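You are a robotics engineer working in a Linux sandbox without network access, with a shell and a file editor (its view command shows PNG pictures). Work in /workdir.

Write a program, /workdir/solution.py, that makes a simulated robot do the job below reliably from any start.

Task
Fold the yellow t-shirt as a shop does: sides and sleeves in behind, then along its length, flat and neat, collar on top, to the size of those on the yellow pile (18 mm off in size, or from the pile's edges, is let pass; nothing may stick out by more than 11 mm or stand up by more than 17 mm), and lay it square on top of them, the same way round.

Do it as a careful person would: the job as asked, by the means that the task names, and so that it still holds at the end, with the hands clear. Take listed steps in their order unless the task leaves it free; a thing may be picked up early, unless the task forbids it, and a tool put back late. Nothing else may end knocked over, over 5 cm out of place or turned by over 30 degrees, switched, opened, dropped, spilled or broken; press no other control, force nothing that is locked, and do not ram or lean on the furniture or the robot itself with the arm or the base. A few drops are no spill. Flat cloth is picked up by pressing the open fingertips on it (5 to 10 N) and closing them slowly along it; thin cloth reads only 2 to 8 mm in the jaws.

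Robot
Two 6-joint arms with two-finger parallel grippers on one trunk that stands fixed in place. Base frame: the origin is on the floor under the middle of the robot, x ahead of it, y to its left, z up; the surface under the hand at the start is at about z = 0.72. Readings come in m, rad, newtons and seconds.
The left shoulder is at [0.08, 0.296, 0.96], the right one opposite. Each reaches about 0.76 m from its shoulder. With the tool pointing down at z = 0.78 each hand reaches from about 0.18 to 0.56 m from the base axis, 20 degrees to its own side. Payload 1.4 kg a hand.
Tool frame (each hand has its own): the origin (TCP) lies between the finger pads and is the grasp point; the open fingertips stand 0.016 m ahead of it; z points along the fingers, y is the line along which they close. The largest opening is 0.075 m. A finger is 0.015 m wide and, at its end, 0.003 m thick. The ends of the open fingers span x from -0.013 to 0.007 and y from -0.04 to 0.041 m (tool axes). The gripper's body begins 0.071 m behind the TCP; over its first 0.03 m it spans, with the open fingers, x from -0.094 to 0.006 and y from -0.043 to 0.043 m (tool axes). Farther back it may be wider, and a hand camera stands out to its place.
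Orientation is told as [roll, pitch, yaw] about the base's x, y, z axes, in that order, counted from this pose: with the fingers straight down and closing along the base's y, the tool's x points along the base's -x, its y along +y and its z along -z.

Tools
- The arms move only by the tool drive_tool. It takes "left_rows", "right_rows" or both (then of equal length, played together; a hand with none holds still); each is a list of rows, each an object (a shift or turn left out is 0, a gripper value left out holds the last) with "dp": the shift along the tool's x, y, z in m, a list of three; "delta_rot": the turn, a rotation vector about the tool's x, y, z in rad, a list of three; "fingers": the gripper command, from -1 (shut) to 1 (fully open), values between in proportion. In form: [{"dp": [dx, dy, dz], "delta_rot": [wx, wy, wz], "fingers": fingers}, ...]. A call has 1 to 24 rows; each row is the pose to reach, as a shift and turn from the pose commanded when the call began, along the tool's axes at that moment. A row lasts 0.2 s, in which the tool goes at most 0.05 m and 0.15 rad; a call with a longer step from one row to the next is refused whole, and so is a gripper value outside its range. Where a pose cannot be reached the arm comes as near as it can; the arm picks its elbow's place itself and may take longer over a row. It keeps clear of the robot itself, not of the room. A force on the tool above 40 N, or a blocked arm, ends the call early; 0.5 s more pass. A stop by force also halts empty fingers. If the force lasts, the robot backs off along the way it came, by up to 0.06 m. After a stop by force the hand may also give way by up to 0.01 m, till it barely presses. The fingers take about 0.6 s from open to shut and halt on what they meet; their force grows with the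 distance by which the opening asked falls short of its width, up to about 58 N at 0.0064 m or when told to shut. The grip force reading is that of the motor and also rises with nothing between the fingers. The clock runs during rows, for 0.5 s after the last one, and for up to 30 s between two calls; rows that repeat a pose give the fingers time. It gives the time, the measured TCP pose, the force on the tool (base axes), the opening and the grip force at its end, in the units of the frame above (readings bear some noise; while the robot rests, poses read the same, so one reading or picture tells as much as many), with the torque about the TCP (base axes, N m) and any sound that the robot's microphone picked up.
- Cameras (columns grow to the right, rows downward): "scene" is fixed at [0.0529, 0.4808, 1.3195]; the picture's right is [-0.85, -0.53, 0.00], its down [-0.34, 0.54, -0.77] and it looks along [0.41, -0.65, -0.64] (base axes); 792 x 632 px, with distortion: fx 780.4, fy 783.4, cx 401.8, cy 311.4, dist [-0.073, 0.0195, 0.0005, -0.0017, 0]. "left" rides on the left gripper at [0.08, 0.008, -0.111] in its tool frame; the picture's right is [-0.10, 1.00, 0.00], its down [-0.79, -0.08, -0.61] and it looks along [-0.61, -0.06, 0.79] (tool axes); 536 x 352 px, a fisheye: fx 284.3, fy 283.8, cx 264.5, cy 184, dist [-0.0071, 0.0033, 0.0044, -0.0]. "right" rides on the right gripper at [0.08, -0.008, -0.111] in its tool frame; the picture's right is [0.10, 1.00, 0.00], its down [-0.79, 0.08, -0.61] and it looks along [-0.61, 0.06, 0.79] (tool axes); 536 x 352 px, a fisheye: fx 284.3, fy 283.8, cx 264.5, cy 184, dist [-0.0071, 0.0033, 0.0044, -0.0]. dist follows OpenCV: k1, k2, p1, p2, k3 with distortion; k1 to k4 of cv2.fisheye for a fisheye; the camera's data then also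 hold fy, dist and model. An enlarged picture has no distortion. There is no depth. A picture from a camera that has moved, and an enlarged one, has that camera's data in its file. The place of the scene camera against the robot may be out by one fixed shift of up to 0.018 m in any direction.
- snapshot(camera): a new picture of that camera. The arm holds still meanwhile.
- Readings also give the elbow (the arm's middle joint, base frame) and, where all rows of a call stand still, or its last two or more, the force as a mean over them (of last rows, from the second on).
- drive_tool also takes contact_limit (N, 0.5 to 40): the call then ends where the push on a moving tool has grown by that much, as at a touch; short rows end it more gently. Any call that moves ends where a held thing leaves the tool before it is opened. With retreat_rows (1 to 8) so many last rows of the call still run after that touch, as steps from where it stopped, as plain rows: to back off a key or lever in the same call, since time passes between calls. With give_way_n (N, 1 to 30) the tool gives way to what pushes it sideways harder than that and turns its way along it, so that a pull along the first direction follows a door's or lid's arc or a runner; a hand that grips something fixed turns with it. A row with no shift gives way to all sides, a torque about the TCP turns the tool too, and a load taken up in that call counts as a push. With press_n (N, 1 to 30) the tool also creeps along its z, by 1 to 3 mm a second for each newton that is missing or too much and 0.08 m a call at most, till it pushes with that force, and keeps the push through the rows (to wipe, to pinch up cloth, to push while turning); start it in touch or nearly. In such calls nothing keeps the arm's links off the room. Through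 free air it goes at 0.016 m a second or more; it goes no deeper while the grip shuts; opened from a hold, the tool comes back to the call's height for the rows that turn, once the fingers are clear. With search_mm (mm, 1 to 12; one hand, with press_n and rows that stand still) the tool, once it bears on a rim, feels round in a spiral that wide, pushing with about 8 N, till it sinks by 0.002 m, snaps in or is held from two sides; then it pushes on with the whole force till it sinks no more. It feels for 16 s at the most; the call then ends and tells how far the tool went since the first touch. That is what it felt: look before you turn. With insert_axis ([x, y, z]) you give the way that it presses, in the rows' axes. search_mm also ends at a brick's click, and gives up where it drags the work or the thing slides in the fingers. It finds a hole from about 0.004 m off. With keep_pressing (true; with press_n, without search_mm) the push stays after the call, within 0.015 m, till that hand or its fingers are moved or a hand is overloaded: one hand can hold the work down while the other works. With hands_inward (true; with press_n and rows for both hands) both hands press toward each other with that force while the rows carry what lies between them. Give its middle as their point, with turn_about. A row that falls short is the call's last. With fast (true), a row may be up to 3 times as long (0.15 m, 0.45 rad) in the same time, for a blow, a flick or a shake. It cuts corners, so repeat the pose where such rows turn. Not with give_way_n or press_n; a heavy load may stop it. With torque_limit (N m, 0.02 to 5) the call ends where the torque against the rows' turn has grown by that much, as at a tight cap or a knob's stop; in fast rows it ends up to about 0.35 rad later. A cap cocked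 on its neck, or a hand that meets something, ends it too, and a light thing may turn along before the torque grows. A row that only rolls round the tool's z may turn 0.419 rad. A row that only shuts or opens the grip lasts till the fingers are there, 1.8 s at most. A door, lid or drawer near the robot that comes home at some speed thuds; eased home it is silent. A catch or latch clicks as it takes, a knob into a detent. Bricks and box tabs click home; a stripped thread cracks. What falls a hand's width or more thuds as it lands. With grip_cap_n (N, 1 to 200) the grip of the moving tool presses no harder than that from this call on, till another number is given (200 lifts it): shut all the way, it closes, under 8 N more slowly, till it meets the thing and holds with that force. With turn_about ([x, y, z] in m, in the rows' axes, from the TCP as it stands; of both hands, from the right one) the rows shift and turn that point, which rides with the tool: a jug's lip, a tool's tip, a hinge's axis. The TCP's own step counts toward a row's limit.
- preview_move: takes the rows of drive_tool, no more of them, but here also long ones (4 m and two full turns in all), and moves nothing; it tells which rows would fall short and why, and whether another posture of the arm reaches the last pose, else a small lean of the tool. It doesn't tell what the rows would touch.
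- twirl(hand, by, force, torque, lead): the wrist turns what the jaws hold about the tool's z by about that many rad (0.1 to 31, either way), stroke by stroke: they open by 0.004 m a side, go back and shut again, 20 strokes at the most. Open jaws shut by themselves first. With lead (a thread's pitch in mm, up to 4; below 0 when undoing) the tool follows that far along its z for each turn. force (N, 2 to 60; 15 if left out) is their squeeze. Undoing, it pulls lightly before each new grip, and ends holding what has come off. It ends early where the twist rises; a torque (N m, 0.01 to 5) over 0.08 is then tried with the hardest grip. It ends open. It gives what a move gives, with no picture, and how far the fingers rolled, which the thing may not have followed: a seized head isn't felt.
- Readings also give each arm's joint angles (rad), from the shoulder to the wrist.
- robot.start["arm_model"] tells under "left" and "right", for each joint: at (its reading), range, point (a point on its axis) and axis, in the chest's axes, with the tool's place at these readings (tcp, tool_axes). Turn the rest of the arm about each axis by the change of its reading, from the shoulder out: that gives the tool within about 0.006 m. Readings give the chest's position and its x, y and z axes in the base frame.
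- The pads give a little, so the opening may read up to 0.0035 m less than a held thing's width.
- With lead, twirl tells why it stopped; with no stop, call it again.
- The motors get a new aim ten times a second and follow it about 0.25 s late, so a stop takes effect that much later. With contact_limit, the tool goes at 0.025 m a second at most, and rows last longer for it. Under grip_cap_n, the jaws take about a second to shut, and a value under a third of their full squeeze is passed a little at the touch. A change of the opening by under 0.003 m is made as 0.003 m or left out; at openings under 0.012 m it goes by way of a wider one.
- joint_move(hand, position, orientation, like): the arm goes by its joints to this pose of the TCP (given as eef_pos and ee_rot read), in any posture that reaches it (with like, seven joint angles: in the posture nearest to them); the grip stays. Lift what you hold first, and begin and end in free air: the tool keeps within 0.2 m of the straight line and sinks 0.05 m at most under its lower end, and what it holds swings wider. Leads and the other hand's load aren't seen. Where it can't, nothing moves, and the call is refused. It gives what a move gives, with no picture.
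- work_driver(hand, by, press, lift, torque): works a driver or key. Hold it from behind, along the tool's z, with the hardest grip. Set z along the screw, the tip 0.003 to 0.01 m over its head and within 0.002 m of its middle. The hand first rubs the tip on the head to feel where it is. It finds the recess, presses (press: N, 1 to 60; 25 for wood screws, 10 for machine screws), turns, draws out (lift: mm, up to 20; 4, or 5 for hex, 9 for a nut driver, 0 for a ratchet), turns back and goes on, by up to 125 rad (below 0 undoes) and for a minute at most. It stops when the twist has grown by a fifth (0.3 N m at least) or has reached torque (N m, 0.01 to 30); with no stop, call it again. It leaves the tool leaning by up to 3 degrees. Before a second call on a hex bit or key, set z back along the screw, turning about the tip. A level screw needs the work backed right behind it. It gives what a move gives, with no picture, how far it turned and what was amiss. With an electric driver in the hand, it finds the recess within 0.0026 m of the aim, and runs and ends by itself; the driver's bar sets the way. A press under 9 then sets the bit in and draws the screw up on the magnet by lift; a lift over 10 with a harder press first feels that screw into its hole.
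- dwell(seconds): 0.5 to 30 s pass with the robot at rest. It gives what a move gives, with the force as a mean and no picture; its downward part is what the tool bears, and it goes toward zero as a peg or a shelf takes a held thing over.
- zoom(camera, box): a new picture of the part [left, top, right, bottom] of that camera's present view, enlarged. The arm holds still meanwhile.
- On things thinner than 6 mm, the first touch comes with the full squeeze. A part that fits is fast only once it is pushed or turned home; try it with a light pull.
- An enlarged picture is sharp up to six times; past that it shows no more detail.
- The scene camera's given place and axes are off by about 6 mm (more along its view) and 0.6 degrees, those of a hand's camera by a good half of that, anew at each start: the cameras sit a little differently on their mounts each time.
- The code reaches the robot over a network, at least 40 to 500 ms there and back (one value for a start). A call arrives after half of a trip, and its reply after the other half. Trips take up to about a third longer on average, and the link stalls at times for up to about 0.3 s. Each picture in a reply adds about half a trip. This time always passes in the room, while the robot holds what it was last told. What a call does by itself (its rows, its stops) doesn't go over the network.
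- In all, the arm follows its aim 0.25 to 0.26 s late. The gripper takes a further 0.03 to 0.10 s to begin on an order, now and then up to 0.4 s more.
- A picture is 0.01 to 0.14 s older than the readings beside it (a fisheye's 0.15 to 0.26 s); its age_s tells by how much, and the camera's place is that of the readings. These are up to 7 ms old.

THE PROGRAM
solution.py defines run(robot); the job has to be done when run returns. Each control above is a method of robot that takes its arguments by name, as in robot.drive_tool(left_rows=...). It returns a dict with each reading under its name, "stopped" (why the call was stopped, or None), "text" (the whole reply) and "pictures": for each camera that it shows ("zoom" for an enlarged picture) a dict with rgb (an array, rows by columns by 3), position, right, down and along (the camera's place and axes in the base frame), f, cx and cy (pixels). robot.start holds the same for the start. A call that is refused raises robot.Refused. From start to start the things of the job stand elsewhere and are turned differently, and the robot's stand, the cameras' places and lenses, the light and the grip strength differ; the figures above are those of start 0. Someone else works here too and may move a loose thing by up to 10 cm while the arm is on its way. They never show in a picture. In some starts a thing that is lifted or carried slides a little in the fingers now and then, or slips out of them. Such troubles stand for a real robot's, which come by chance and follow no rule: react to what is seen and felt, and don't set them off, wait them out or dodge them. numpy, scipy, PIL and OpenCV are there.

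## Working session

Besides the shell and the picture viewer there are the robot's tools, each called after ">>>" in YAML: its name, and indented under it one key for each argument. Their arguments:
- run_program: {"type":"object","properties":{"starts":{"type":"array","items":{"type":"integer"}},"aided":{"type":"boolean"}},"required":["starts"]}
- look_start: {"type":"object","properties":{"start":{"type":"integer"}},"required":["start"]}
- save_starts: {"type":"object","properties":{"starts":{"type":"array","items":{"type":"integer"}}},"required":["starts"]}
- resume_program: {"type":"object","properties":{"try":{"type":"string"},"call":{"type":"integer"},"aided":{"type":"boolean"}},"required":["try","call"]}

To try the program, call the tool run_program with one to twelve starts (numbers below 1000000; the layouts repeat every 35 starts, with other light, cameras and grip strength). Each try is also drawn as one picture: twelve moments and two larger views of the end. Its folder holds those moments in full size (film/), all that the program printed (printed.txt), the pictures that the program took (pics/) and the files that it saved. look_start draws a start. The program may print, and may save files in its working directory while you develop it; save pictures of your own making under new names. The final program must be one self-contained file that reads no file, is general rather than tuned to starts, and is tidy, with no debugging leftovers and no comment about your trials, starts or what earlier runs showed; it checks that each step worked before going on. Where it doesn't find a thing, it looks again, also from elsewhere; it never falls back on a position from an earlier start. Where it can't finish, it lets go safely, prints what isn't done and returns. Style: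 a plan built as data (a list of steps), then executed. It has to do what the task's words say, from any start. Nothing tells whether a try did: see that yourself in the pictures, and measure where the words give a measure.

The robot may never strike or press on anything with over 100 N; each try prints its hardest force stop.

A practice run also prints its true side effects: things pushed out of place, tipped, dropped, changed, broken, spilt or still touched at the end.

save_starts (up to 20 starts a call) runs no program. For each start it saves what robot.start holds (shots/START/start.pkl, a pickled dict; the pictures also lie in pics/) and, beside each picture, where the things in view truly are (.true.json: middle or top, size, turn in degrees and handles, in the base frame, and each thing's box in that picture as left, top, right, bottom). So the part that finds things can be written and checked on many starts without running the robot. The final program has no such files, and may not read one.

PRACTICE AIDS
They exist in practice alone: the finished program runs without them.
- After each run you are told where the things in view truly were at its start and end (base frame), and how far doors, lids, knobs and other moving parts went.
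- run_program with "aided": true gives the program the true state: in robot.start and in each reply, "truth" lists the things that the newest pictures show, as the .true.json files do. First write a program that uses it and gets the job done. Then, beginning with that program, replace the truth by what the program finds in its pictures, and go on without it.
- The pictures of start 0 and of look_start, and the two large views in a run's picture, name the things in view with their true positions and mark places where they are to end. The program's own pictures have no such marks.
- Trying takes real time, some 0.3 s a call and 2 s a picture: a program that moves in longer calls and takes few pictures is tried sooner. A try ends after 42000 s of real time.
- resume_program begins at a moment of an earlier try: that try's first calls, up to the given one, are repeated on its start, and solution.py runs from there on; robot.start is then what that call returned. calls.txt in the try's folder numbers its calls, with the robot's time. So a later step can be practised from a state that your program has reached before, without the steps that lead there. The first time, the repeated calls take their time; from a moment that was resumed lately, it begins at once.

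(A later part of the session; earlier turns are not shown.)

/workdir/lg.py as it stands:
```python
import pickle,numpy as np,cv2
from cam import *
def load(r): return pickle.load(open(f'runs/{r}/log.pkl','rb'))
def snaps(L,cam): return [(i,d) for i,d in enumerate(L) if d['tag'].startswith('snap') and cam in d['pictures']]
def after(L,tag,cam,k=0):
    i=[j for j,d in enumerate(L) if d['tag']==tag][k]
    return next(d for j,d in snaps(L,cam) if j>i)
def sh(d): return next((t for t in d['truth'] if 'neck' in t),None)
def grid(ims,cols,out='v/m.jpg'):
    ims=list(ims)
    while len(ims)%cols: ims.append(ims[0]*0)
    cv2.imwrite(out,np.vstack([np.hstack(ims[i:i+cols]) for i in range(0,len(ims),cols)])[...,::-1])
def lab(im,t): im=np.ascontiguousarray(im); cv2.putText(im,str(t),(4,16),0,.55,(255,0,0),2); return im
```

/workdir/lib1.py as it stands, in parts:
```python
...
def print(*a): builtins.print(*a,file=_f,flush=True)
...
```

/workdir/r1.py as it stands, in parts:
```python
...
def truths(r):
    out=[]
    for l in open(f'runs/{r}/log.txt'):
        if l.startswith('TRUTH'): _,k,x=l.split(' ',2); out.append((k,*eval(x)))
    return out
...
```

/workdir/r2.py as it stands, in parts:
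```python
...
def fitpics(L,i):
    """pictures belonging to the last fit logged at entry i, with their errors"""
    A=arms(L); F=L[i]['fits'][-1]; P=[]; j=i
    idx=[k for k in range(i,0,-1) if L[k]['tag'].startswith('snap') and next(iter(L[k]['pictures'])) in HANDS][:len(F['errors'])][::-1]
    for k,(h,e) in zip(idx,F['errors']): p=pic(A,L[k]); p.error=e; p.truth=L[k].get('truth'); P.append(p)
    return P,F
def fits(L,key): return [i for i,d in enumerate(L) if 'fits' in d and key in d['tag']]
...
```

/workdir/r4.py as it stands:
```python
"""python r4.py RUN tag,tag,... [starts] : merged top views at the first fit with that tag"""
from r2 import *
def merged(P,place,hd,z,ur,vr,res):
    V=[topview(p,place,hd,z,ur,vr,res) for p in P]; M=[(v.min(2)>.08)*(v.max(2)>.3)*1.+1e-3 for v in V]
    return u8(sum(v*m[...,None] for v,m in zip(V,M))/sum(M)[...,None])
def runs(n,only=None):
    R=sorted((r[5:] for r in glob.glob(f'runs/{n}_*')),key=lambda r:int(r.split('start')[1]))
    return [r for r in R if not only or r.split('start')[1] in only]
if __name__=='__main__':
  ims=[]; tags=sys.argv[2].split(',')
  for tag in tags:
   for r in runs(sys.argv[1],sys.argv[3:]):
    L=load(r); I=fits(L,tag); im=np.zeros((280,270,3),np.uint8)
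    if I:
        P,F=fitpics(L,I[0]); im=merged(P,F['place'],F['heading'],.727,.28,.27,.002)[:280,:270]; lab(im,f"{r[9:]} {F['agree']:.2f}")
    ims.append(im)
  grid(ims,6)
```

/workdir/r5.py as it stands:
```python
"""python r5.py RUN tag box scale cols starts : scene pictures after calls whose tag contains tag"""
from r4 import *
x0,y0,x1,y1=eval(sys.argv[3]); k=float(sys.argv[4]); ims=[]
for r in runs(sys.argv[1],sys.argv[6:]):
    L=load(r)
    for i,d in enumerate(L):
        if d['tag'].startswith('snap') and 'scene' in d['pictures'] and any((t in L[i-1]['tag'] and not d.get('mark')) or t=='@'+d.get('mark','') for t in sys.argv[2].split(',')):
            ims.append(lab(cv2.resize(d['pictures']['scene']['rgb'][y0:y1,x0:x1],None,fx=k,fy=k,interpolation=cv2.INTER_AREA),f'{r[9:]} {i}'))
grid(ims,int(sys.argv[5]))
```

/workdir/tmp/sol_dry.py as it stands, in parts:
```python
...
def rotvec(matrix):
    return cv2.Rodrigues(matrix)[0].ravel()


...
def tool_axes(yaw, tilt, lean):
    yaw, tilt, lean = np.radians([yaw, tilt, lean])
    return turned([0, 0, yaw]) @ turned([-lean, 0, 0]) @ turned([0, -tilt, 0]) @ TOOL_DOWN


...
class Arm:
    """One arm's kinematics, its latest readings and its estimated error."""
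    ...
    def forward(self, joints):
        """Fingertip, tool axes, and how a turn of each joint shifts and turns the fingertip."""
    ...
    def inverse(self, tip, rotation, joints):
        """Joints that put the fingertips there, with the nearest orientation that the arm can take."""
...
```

```bash
cd /workdir; cat dry.py d2.py fake.py | head -90; cat old/src014/x_extra.py; python r5.py 014 'zzz' '(0,0,10,10)' 1 1 2>&1 | tail -1; python r4.py 014 sides_are_in,strip_is_ahead 2>&1 | tail -3
```

```text
"""kinematic dry run of solution.py, with rendered stand-in pictures taken from the job's own belief"""
import pickle,numpy as np,sys,os,time
from scipy.spatial.transform import Rotation as Rot
from cam import truth
def dry(start,path='/workdir/solution.py',verbose=False):
    T=truth(start); os.chdir('/workdir/tmp'); G={}; exec(open(path).read(),G); R0=G['TOOL_DOWN']
    class Fake:
        class Refused(Exception): pass
        def __init__(s):
            s.start=pickle.load(open(f'/workdir/shots/{start}/start.pkl','rb')); s.start['truth']=T; s.st={k:v for k,v in s.start.items() if k not in('pictures','arm_model')}
            s.A={h:G['Arm'](h,s.start) for h in('left','right')}; s.worst=[]
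        def drive_tool(s,**a):
            n=None
            for h in('left','right'):
                rows=a.get(h+'_rows')
                if not rows: continue
                assert 1<=len(rows)<=24 and n in(None,len(rows)); n=len(rows); A=s.A[h]; q=A.joints
                p=np.array(s.st[h+'_eef_pos']);R=Rot.from_euler('xyz',s.st[h+'_ee_rot']).as_matrix()@R0; lp=np.zeros(3);lw=np.zeros(3)
                for r in rows:
                    dp=np.array(r.get('dp',[0,0,0.]));w=np.array(r.get('delta_rot',[0,0,0.]))
                    if np.linalg.norm(dp-lp)>.05 or max(np.linalg.norm(w-lw),(Rot.from_rotvec(lw).inv()*Rot.from_rotvec(w)).magnitude())>.15: print('!!! step too long',h,np.linalg.norm(dp-lp),np.linalg.norm(w-lw))
                    lp,lw=dp,w
                    if 'fingers' in r: assert -1<=r['fingers']<=1; s.st[h+'_opening']=max((r['fingers']+1)/2*.075,.003)
                    R1=R@Rot.from_rotvec(w).as_matrix(); tip=p+R@dp+R1[:,2]*.016; q=A.inverse(tip,R1,q); t1,R2,_=A.forward(q)
                    if np.linalg.norm(t1-tip)>.002: print('  short',h,np.round(tip,3),round(np.linalg.norm(t1-tip)*1e3))
                s.st[h+'_eef_pos']=list(p+R@dp); s.st[h+'_ee_rot']=list(Rot.from_matrix(R1@R0).as_euler('xyz')); j=np.zeros(7); j[G['JOINTS']]=q; s.st[h+'_joint angles']=list(j); A.read(s.st)
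            s.st['clock']+=.2*n+.5
            return {**s.st,'stopped':None,'text':''}
        def dwell(s,seconds): s.st['clock']+=seconds; return {**s.st,'stopped':None,'text':''}
        def snapshot(s,camera): s.st['clock']+=.17; return {**s.st,'pictures':{camera:s.start['pictures'][camera]},'truth':None}
    sh=next(t for t in T if 'neck' in t); c=np.array(sh['own_corners'])[:,:2]; o=(c[0]+c[1])/2; hd=G['bearing'](np.array(sh['neck'][:2])-o)
    pl=max((t for t in T if t['name'].startswith('folded')),key=lambda t:t['centre'][2],default={'centre':[.45,-.54,.77],'yaw':-80}); Thing=G['Thing']; seen=set()
    def search(pictures,shape,area,headings):
        if shape not in seen and shape is G['FLAT']: seen.add(shape); return Thing(shape,o-G['unit'](hd)*G['HEM'],hd)
        if shape not in seen and shape is G['PILE']: seen.add(shape); return Thing(shape,pl['centre'][:2],pl['yaw']+90)
        return Thing(shape,[(area[0]+area[1])/2,(area[2]+area[3])/2],np.mean(headings))
    def fit(pictures,guess,*a,**k): guess.edge_count,guess.agreement=300,1.; return guess
    G['search']=search; G['_fit0' if '_fit0' in G else 'fit']=fit
    F=Fake(); t0=time.process_time(); G['run'](F); print(start,'clock',round(F.st['clock']),'cpu',round(time.process_time()-t0,1)); os.chdir('/workdir')
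if __name__=='__main__':
    for s in sys.argv[1:]: dry(int(s))
"""dry runs over all layouts: shortfalls, and tilt / finger height difference at each pinch"""
from build import *
import sys,dry,pickle,numpy as np,io,contextlib
from scipy.spatial.transform import Rotation as Rot
for mode in sys.argv[1]:
    build({None:dict(MODE=mode)},open('src/x_extra.py').read(),'tmp/sol_dry.py'); rows=[]
    for s in range(35):
        f=io.StringIO()
        with contextlib.redirect_stdout(f): dry.dry(s,'/workdir/tmp/sol_dry.py')
        L=pickle.load(open('tmp/log.pkl','rb')); out=[]
        for d in L:
            if d['tag'].endswith('/pinch') or d['tag'].endswith('slide/follow') or d['tag'].endswith('slide/press'):
                o=''
                for h in('left','right'):
                    if h+'_rows' in d['args']:
                        R=Rot.from_euler('xyz',d[h+'_ee_rot']).as_matrix()@np.diag([-1.,1,-1]); o+='%2d/%-2d '%(np.degrees(np.arccos(-R[2,2])),abs(np.degrees(np.arcsin(R[2,1]))))
                out.append(o)
        t=f.getvalue().strip().split('\n'); print(mode,'%2d'%s,'|'.join(out),t[:-1][:2] if len(t)>1 else '')
"""kinematic stand-in for the robot, to catch program errors"""
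import pickle,numpy as np,sys,copy
from scipy.spatial.transform import Rotation as Rot
R0=np.diag([-1.,1,-1])
class Fake:
    class Refused(Exception): pass
    def __init__(s,start,truth=None):
        s.start=pickle.load(open(f'/workdir/shots/{start}/start.pkl','rb')); s.st={k:v for k,v in s.start.items() if k not in('pictures','arm_model')}
        if truth: s.start['truth']=truth
        s.truth=truth
    def drive_tool(s,**a):
        n=None
        for h in('left','right'):
            rows=a.get(h+'_rows')
            if not rows: continue
            assert 1<=len(rows)<=24 and n in(None,len(rows)); n=len(rows)
            p=np.array(s.st[h+'_eef_pos']);R=Rot.from_euler('xyz',s.st[h+'_ee_rot']).as_matrix()@R0; lp=np.zeros(3);lw=np.zeros(3)
            for r in rows:
                dp=np.array(r.get('dp',[0,0,0]));w=np.array(r.get('delta_rot',[0,0,0]))
                if np.linalg.norm(dp-lp)>.05 or max(np.linalg.norm(w-lw),(Rot.from_rotvec(lw).inv()*Rot.from_rotvec(w)).magnitude())>.15: print('!!! step too long',h,np.linalg.norm(dp-lp),np.linalg.norm(w-lw))
                lp,lw=dp,w
                if 'fingers' in r: assert -1<=r['fingers']<=1; s.st[h+'_opening']=max((r['fingers']+1)/2*.075,.003)
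            s.st[h+'_eef_pos']=list(p+R@dp); s.st[h+'_ee_rot']=list(Rot.from_matrix(R@Rot.from_rotvec(w).as_matrix()@R0).as_euler('xyz'))
        s.st['clock']+=.2*n+.5
        return {**s.st,'stopped':None,'text':''}
    def snapshot(s,camera): return {'pictures':{camera:s.start['pictures'][camera]},'truth':s.truth}
def EXTRA():
    d0 = Spy.drive_tool
    def drive_tool(s, **a):
        r = d0(s, **a); tag = _LOG[-1]['tag']
        if any(k in tag for k in globals().get('SCENE_AFTER', ())): s.snapshot('scene')
        return r
    Spy.drive_tool = drive_tool
    if globals().get('PAT'):
        def pat(job):
            def at(h): return abreast([*job.pile.at(PAT, 0), PILE_TOP + h, job.pile.heading, 0, 0.15, 25, 20], facing=True)
            job.hands.move(at(0.1), 0.04); job.hands.press(at(0.02), 5, 0.04); job.hands.move(at(0.1))
            job.hands.move({"left": [0.3, 0.2, 0.96, -30, 0, 0], "right": [*job.pile.at(-0.05, -0.06), 0.96, job.pile.heading + 20, 0, 0]}, WIDE)
        PLAN.insert(6, Step('pat', pat, shirt_is_on_pile, 1))
SCENE_AFTER = ('fold_sides/follow', 'carry', 'fold_onto_pile/release')
ValueError: need at least one array to concatenate
```

```bash
cd /workdir; sed -n 16,34p runs/014_start215/log.txt | cut -c1-160; grep -A2 "return_pile/follow" runs/014_start35/log.txt | cut -c1-220 | head -12; python - <<'E'
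from r4 import *
ims=[]
for tag in ('sides_are_in','strip_is_ahead'):
  for r in runs('014'):
    L=load(r); I=fits(L,tag); im=np.zeros((280,150,3),np.uint8)
    if I:
        P,F=fitpics(L,I[0]); im=merged(P,F['place'],F['heading'],.73,.28,.15,.002)[:280,:150]; lab(im,f"{r[9:]}")
    ims.append(im)
grid(ims,12)
E
```

```text
  FIT 12 SHIRT [0.3913 0.0038] -0.2 [] 167 1.0 cpu 0.03
13 turn_shirt/turn/slide/move/follow 12 t=19.6 real=74 
      l [0.4991 0.1698 0.796 ] off [ 2.2 -3.7  0. ] F [-5.8, -0.1, -0.5] 0.0499
      r [ 0.2503 -0.1162  0.795 ] off [-0.6 -0.5 -1. ] F [-0.9, -1.1, 0.7] 0.0499
14 turn_shirt/turn/slide/press/move/follow 5 t=21.3 real=81 
      l [0.4958 0.1732 0.7315] off [-1.1 -0.3  5.5] F [-2.2, -0.6, 1.9] 0.0499
      r [ 0.2513 -0.115   0.741 ] off [ 0.3  0.7 15. ] F [0.0, 0.2, 1.7] 0.0499
    >> right hand out of reach, approached as far as the arm can: row 4 (row 4: the arm would meet the robot's body; short by 0.008 m and 0.0 rad)
15 turn_shirt/turn/slide/press 4 t=22.9 real=130 
      l [0.4955 0.1727 0.7231] off [-1.4 -0.8 -2.9] F [-2.1, 0.6, 2.0] 0.0499
      r [ 0.2517 -0.1148  0.7348] off [0.7 0.9 8.8] F [0.5, -0.5, 0.8] 0.0499
16 turn_shirt/turn/slide/follow 11 t=26.1 real=346 
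      l [0.4393 0.2197 0.7247] off [ 9.  -5.   1.6] F [3.0, -1.2, 9.1] 0.0499
      r [ 0.4892 -0.1521  0.7225] off [ -8.5  -0.6 -12.3] F [3.7, 3.6, 5.9] 0.0501
17 turn_shirt/turn/slide/move/follow 5 t=28.0 real=407 
      l [0.4309 0.2235 0.7882] off [-8.4  3.8 -6.5] F [0.4, 0.5, -0.8] 0.0499
      r [ 0.4952 -0.152   0.7862] off [ 6.1  0.  -6.3] F [-0.8, 0.2, -1.7] 0.0499
18 side_is_in_reach/find_shirt/find/move/follow 16 t=32.1 real=417 
      l [0.302  0.2022 0.9638] off [ 2.  -1.7 -1.2] F [-0.1, 1.1, -0.9] 0.075
92 return_pile/follow 17 t=160.2 real=4687 
      r [ 0.3869 -0.0407  0.8533] off [ 30.5 193.  122.3] F [0.0, 0.1, 1.6] 0.075
    >> right hand out of reach, approached as far as the arm can: row 1 (row 1: the arm would meet the other arm; short by 0.042 m and 0.0 rad)
93 return_pile/follow 11 t=161.9 real=4745 stopped in row 5 (right hand): the force on the tool passed its limit at 61 N (the readings are from after the stop); the commanded pose is now the measured one
      r [ 0.3618 -0.1843  0.7908] off [ -0.2  14.8 -89.2] F [-1.6, -0.8, 0.8] 0.075
TROUBLE a move was stopped: stopped in row 5 (right hand): the force on the tool passed its limit at 61 N (the readings are from after the stop); the commanded pose is now the measured one
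--
97 return_pile/follow 17 t=168.5 real=4809 
      r [ 0.3871 -0.0405  0.8519] off [ 30.6 193.2 120.9] F [1.4, 1.1, 0.4] 0.075
    >> right hand out of reach, approached as far as the arm can: row 1 (row 1: the arm would meet the other arm; short by 0.041 m and 0.0 rad)
98 return_pile/follow 11 t=171.4 real=4864 
      r [ 0.359  -0.1991  0.8777] off [-3.   0.1 -2.3] F [-0.8, -1.3, -0.8] 0.075
```

View /workdir/v/m.jpg

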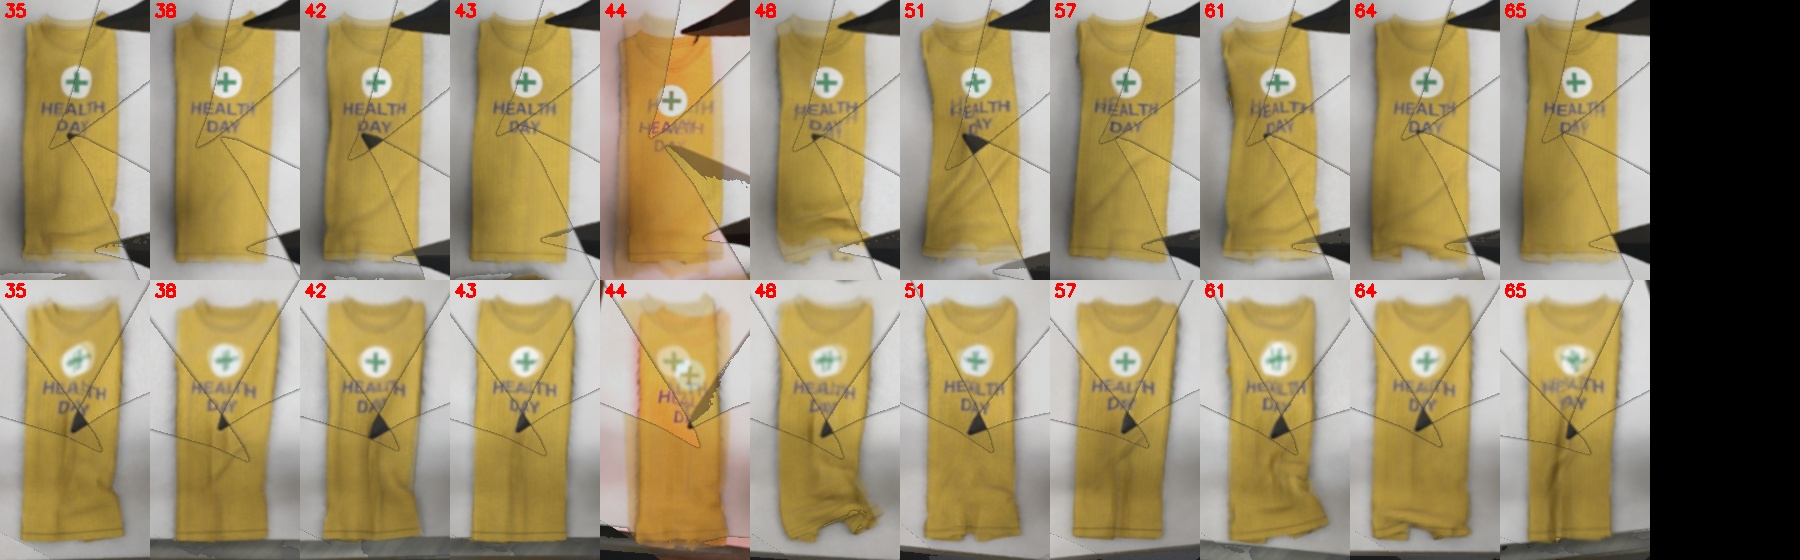

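```bash
cd /workdir; python - <<'E'
from r4 import *
ims=[]
for r in runs('014',['35','43','57','61','64','65']):
    L=load(r)
    I=[i for i,d in enumerate(L) if d['tag'].startswith('snap') and 'scene' in d['pictures'] and 'fold_onto_pile/carry' in L[i-1]['tag']]
    for i in I[1:3]:
        d=L[i]['pictures']['scene']; p=np.array(L[i-1]['left_tip'])+[0,-.08,-.13]-d['position']; x=d['cx']+d['f']*(p@d['right'])/(p@d['along']); y=d['cy']+d['f']*(p@d['down'])/(p@d['along'])
        im=cv2.getRectSubPix(d['rgb'],(300,300),(float(x),float(y))); ims.append(lab(np.ascontiguousarray(np.clip(cv2.resize(im,None,fx=1.3,fy=1.3).astype(float)*1.3,0,255).astype(np.uint8)),r[9:]))
grid(ims,4)
E
```

```text
(no output)
```

View /workdir/v/m.jpg

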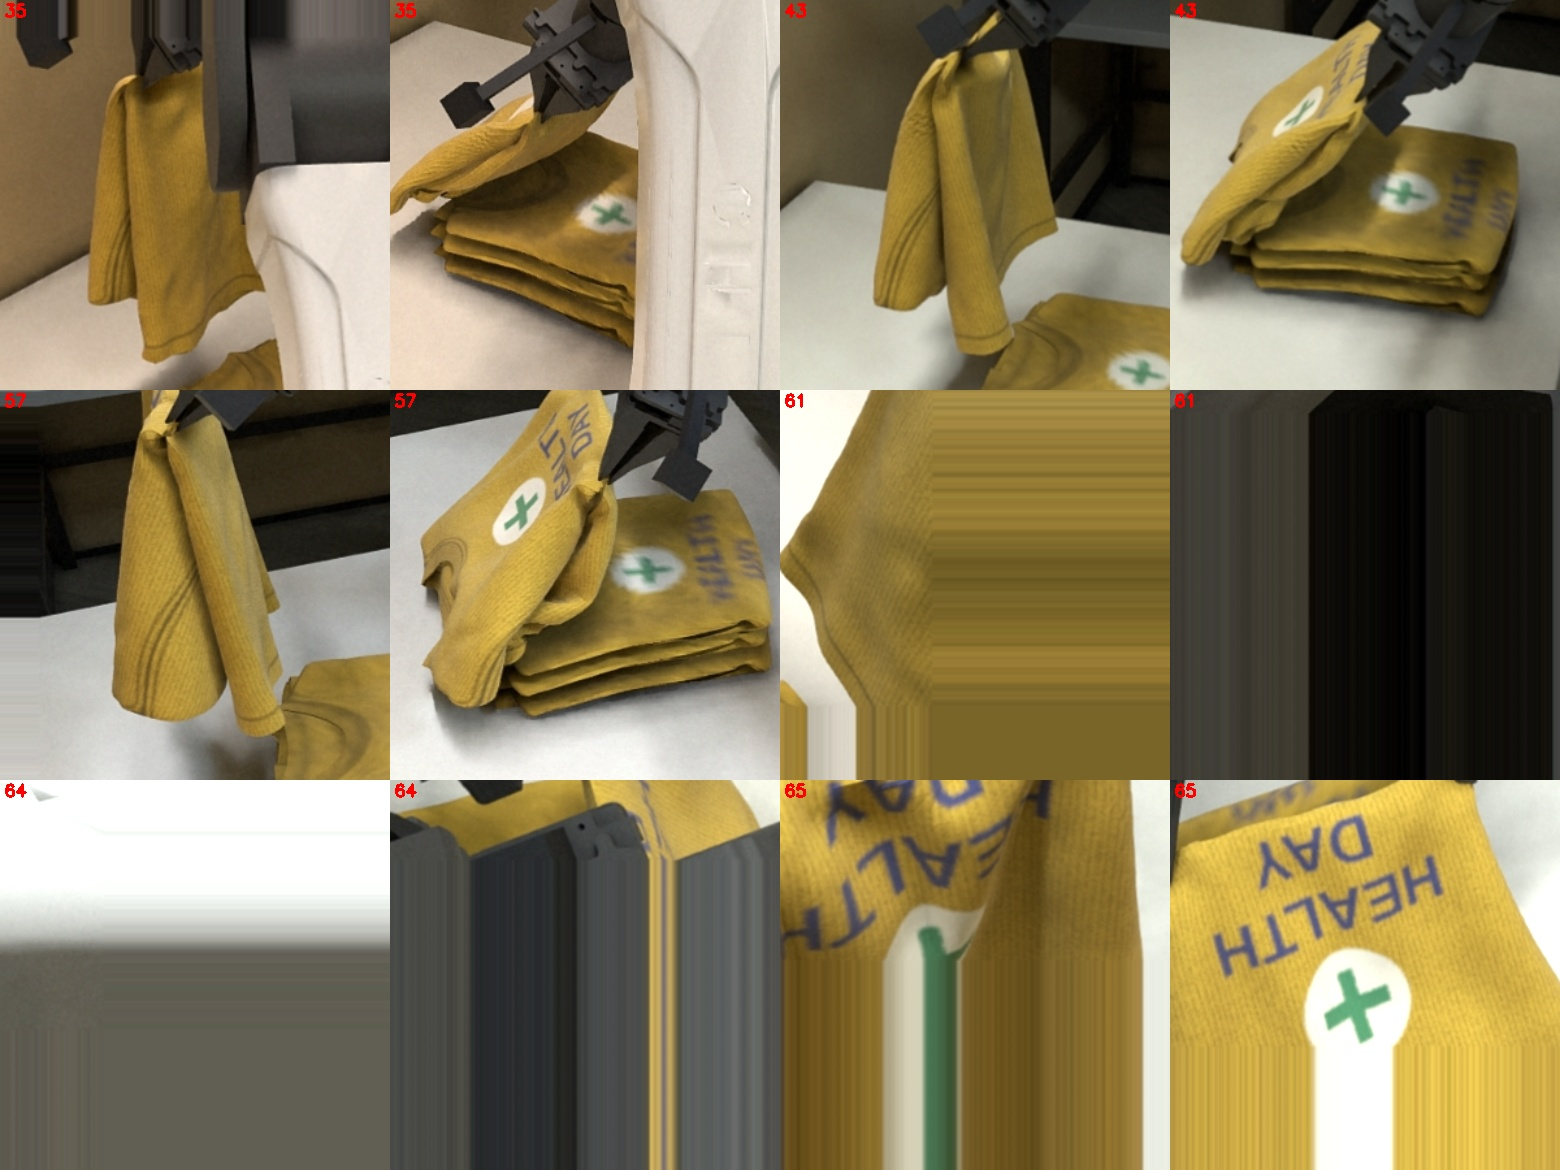

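```bash
cd /workdir; python - <<'E'
from r4 import *
np.set_printoptions(precision=3,suppress=True)
for r in runs('014'):
    T=[(k,t,pl) for k,t,pl in truths(r) if pl]
    if len(T)<3: continue
    print(r[9:],' '.join(f"{k[:6]}:{p[-1][0][0]:.3f},{p[-1][0][1]:.3f},{p[-1][1]:.0f}" for k,t,p in T if k in('survey','fold_onto_pile','return_pile')))
E
```

```text
35 survey:0.345,-0.345,-3 fold_o:0.377,-0.188,-3 return:0.376,-0.316,-1 return:0.375,-0.342,-4 return:0.374,-0.344,-5
38 survey:0.475,-0.548,2 fold_o:0.423,-0.181,2 return:0.502,-0.529,4
42 survey:0.405,-0.291,-6 fold_o:0.377,-0.185,-5 return:0.389,-0.292,-8 return:0.389,-0.292,-8
43 survey:0.352,-0.369,3 fold_o:0.372,-0.187,4 return:0.391,-0.350,-1 return:0.374,-0.377,-7
44 survey:0.514,-0.383,-1 fold_o:0.420,-0.190,0 return:0.429,-0.379,-6
48 survey:0.343,-0.514,14 fold_o:0.371,-0.192,13 return:0.425,-0.480,54
51 survey:0.355,-0.312,16 return:0.366,-0.297,12 return:0.366,-0.297,12 return:0.366,-0.297,12 return:0.366,-0.297,12
57 survey:0.315,-0.384,-10 fold_o:0.366,-0.188,-10 return:0.346,-0.375,-7
61 survey:0.483,-0.343,4 fold_o:0.427,-0.189,4 return:0.452,-0.307,-2 return:0.458,-0.337,-6
64 survey:0.456,-0.395,2 fold_o:0.403,-0.188,3 return:0.495,-0.380,12
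65 survey:0.396,-0.445,-16 fold_o:0.389,-0.188,-17 return:0.322,-0.408,-25
215 survey:0.328,-0.399,14 return:0.328,-0.399,14
```

```bash
cd /workdir; python - <<'E'
from off import *
np.set_printoptions(precision=2,suppress=True)
S=pickle.load(open('shots/0/start.pkl','rb')); A=Arm('right',S); print(A.limits.T, A.joints)
def t(p,yaw,tilt,lean=0):
    q=A.joints
    for k in np.linspace(0,1,12): q=A.inverse(np.array(p),tool_axes(yaw*k,tilt*k,lean*k),q)
    a,R,_=A.forward(q); print(p,yaw,tilt,lean,q,round(np.linalg.norm(a-p)*1e3),round(np.degrees(np.linalg.norm(rotvec(R@tool_axes(yaw,tilt,lean).T)))))
for p in ([.28,-.38,.731],[.36,-.38,.731],[.3,-.55,.731],[.3,-.3,.731]):
    t(p,-180,-15); t(p,0,45); t(p,90,0,20)
for p in ([.58,-.38,.731],[.6,-.55,.731],[.55,-.3,.731]): t(p,0,-15); t(p,0,0)
t([.4,-.66,.731],-90,-15)
E
```

```text
[[-2.51 -1.47  0.72 -1.47  0.1  -1.99]
 [ 2.95  1.99  2.98  1.47  3.04  1.99]] [0.58 0.35 1.6  1.19 1.57 0.58]
[0.28, -0.38, 0.731] -180 -15 0 [-0.86  0.43  2.79 -0.16  1.13  1.99] 1 22
[0.28, -0.38, 0.731] 0 45 0 [-0.6   0.32  2.98 -0.75  1.13 -0.48] 0 6
[0.28, -0.38, 0.731] 90 0 20 [-0.22  0.22  2.92 -0.35  1.5  -1.78] 0 0
[0.36, -0.38, 0.731] -180 -15 0 [-0.65  0.57  2.42  0.1   1.1   1.99] 1 33
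[0.36, -0.38, 0.731] 0 45 0 [-0.38  0.47  2.8  -0.88  1.31 -0.27] 0 0
[0.36, -0.38, 0.731] 90 0 20 [-0.15  0.38  2.6  -0.19  1.52 -1.71] 0 0
[0.3, -0.55, 0.731] -180 -15 0 [-1.07  0.57  2.27  0.2   1.29  1.99] 0 6
[0.3, -0.55, 0.731] 0 45 0 [-1.05  0.53  2.44 -0.28  0.91 -0.89] 0 0
[0.3, -0.55, 0.731] 90 0 20 [-0.73  0.46  2.46 -0.08  1.5  -1.99] 0 18
[0.3, -0.3, 0.731] -180 -15 0 [-0.6   0.55  2.75 -0.16  0.98  1.99] 1 39
[0.3, -0.3, 0.731] 0 45 0 [ 0.    0.28  2.98 -0.77  1.57  0.  ] 0 8
[0.3, -0.3, 0.731] 90 0 20 [ 0.24  0.27  2.84 -0.3   1.65 -1.34] 0 0
[0.58, -0.38, 0.731] 0 -15 0 [-0.13  1.28  0.72  0.96  1.61 -0.15] 1 26
[0.58, -0.38, 0.731] 0 0 0 [-0.14  1.27  0.72  0.96  1.57 -0.14] 0 11
[0.6, -0.55, 0.731] 0 -15 0 [-0.37  1.3   0.72  0.68  1.66 -0.47] 1 39
[0.6, -0.55, 0.731] 0 0 0 [-0.4   1.3   0.72  0.68  1.57 -0.43] 1 25
[0.55, -0.3, 0.731] 0 -15 0 [0.   1.28 0.72 1.09 1.57 0.  ] 0 18
[0.55, -0.3, 0.731] 0 0 0 [0.   1.28 0.72 1.09 1.57 0.  ] 0 3
[0.4, -0.66, 0.731] -90 -15 0 [-0.93  1.29  0.72  1.11  1.41  0.69] 0 13
```

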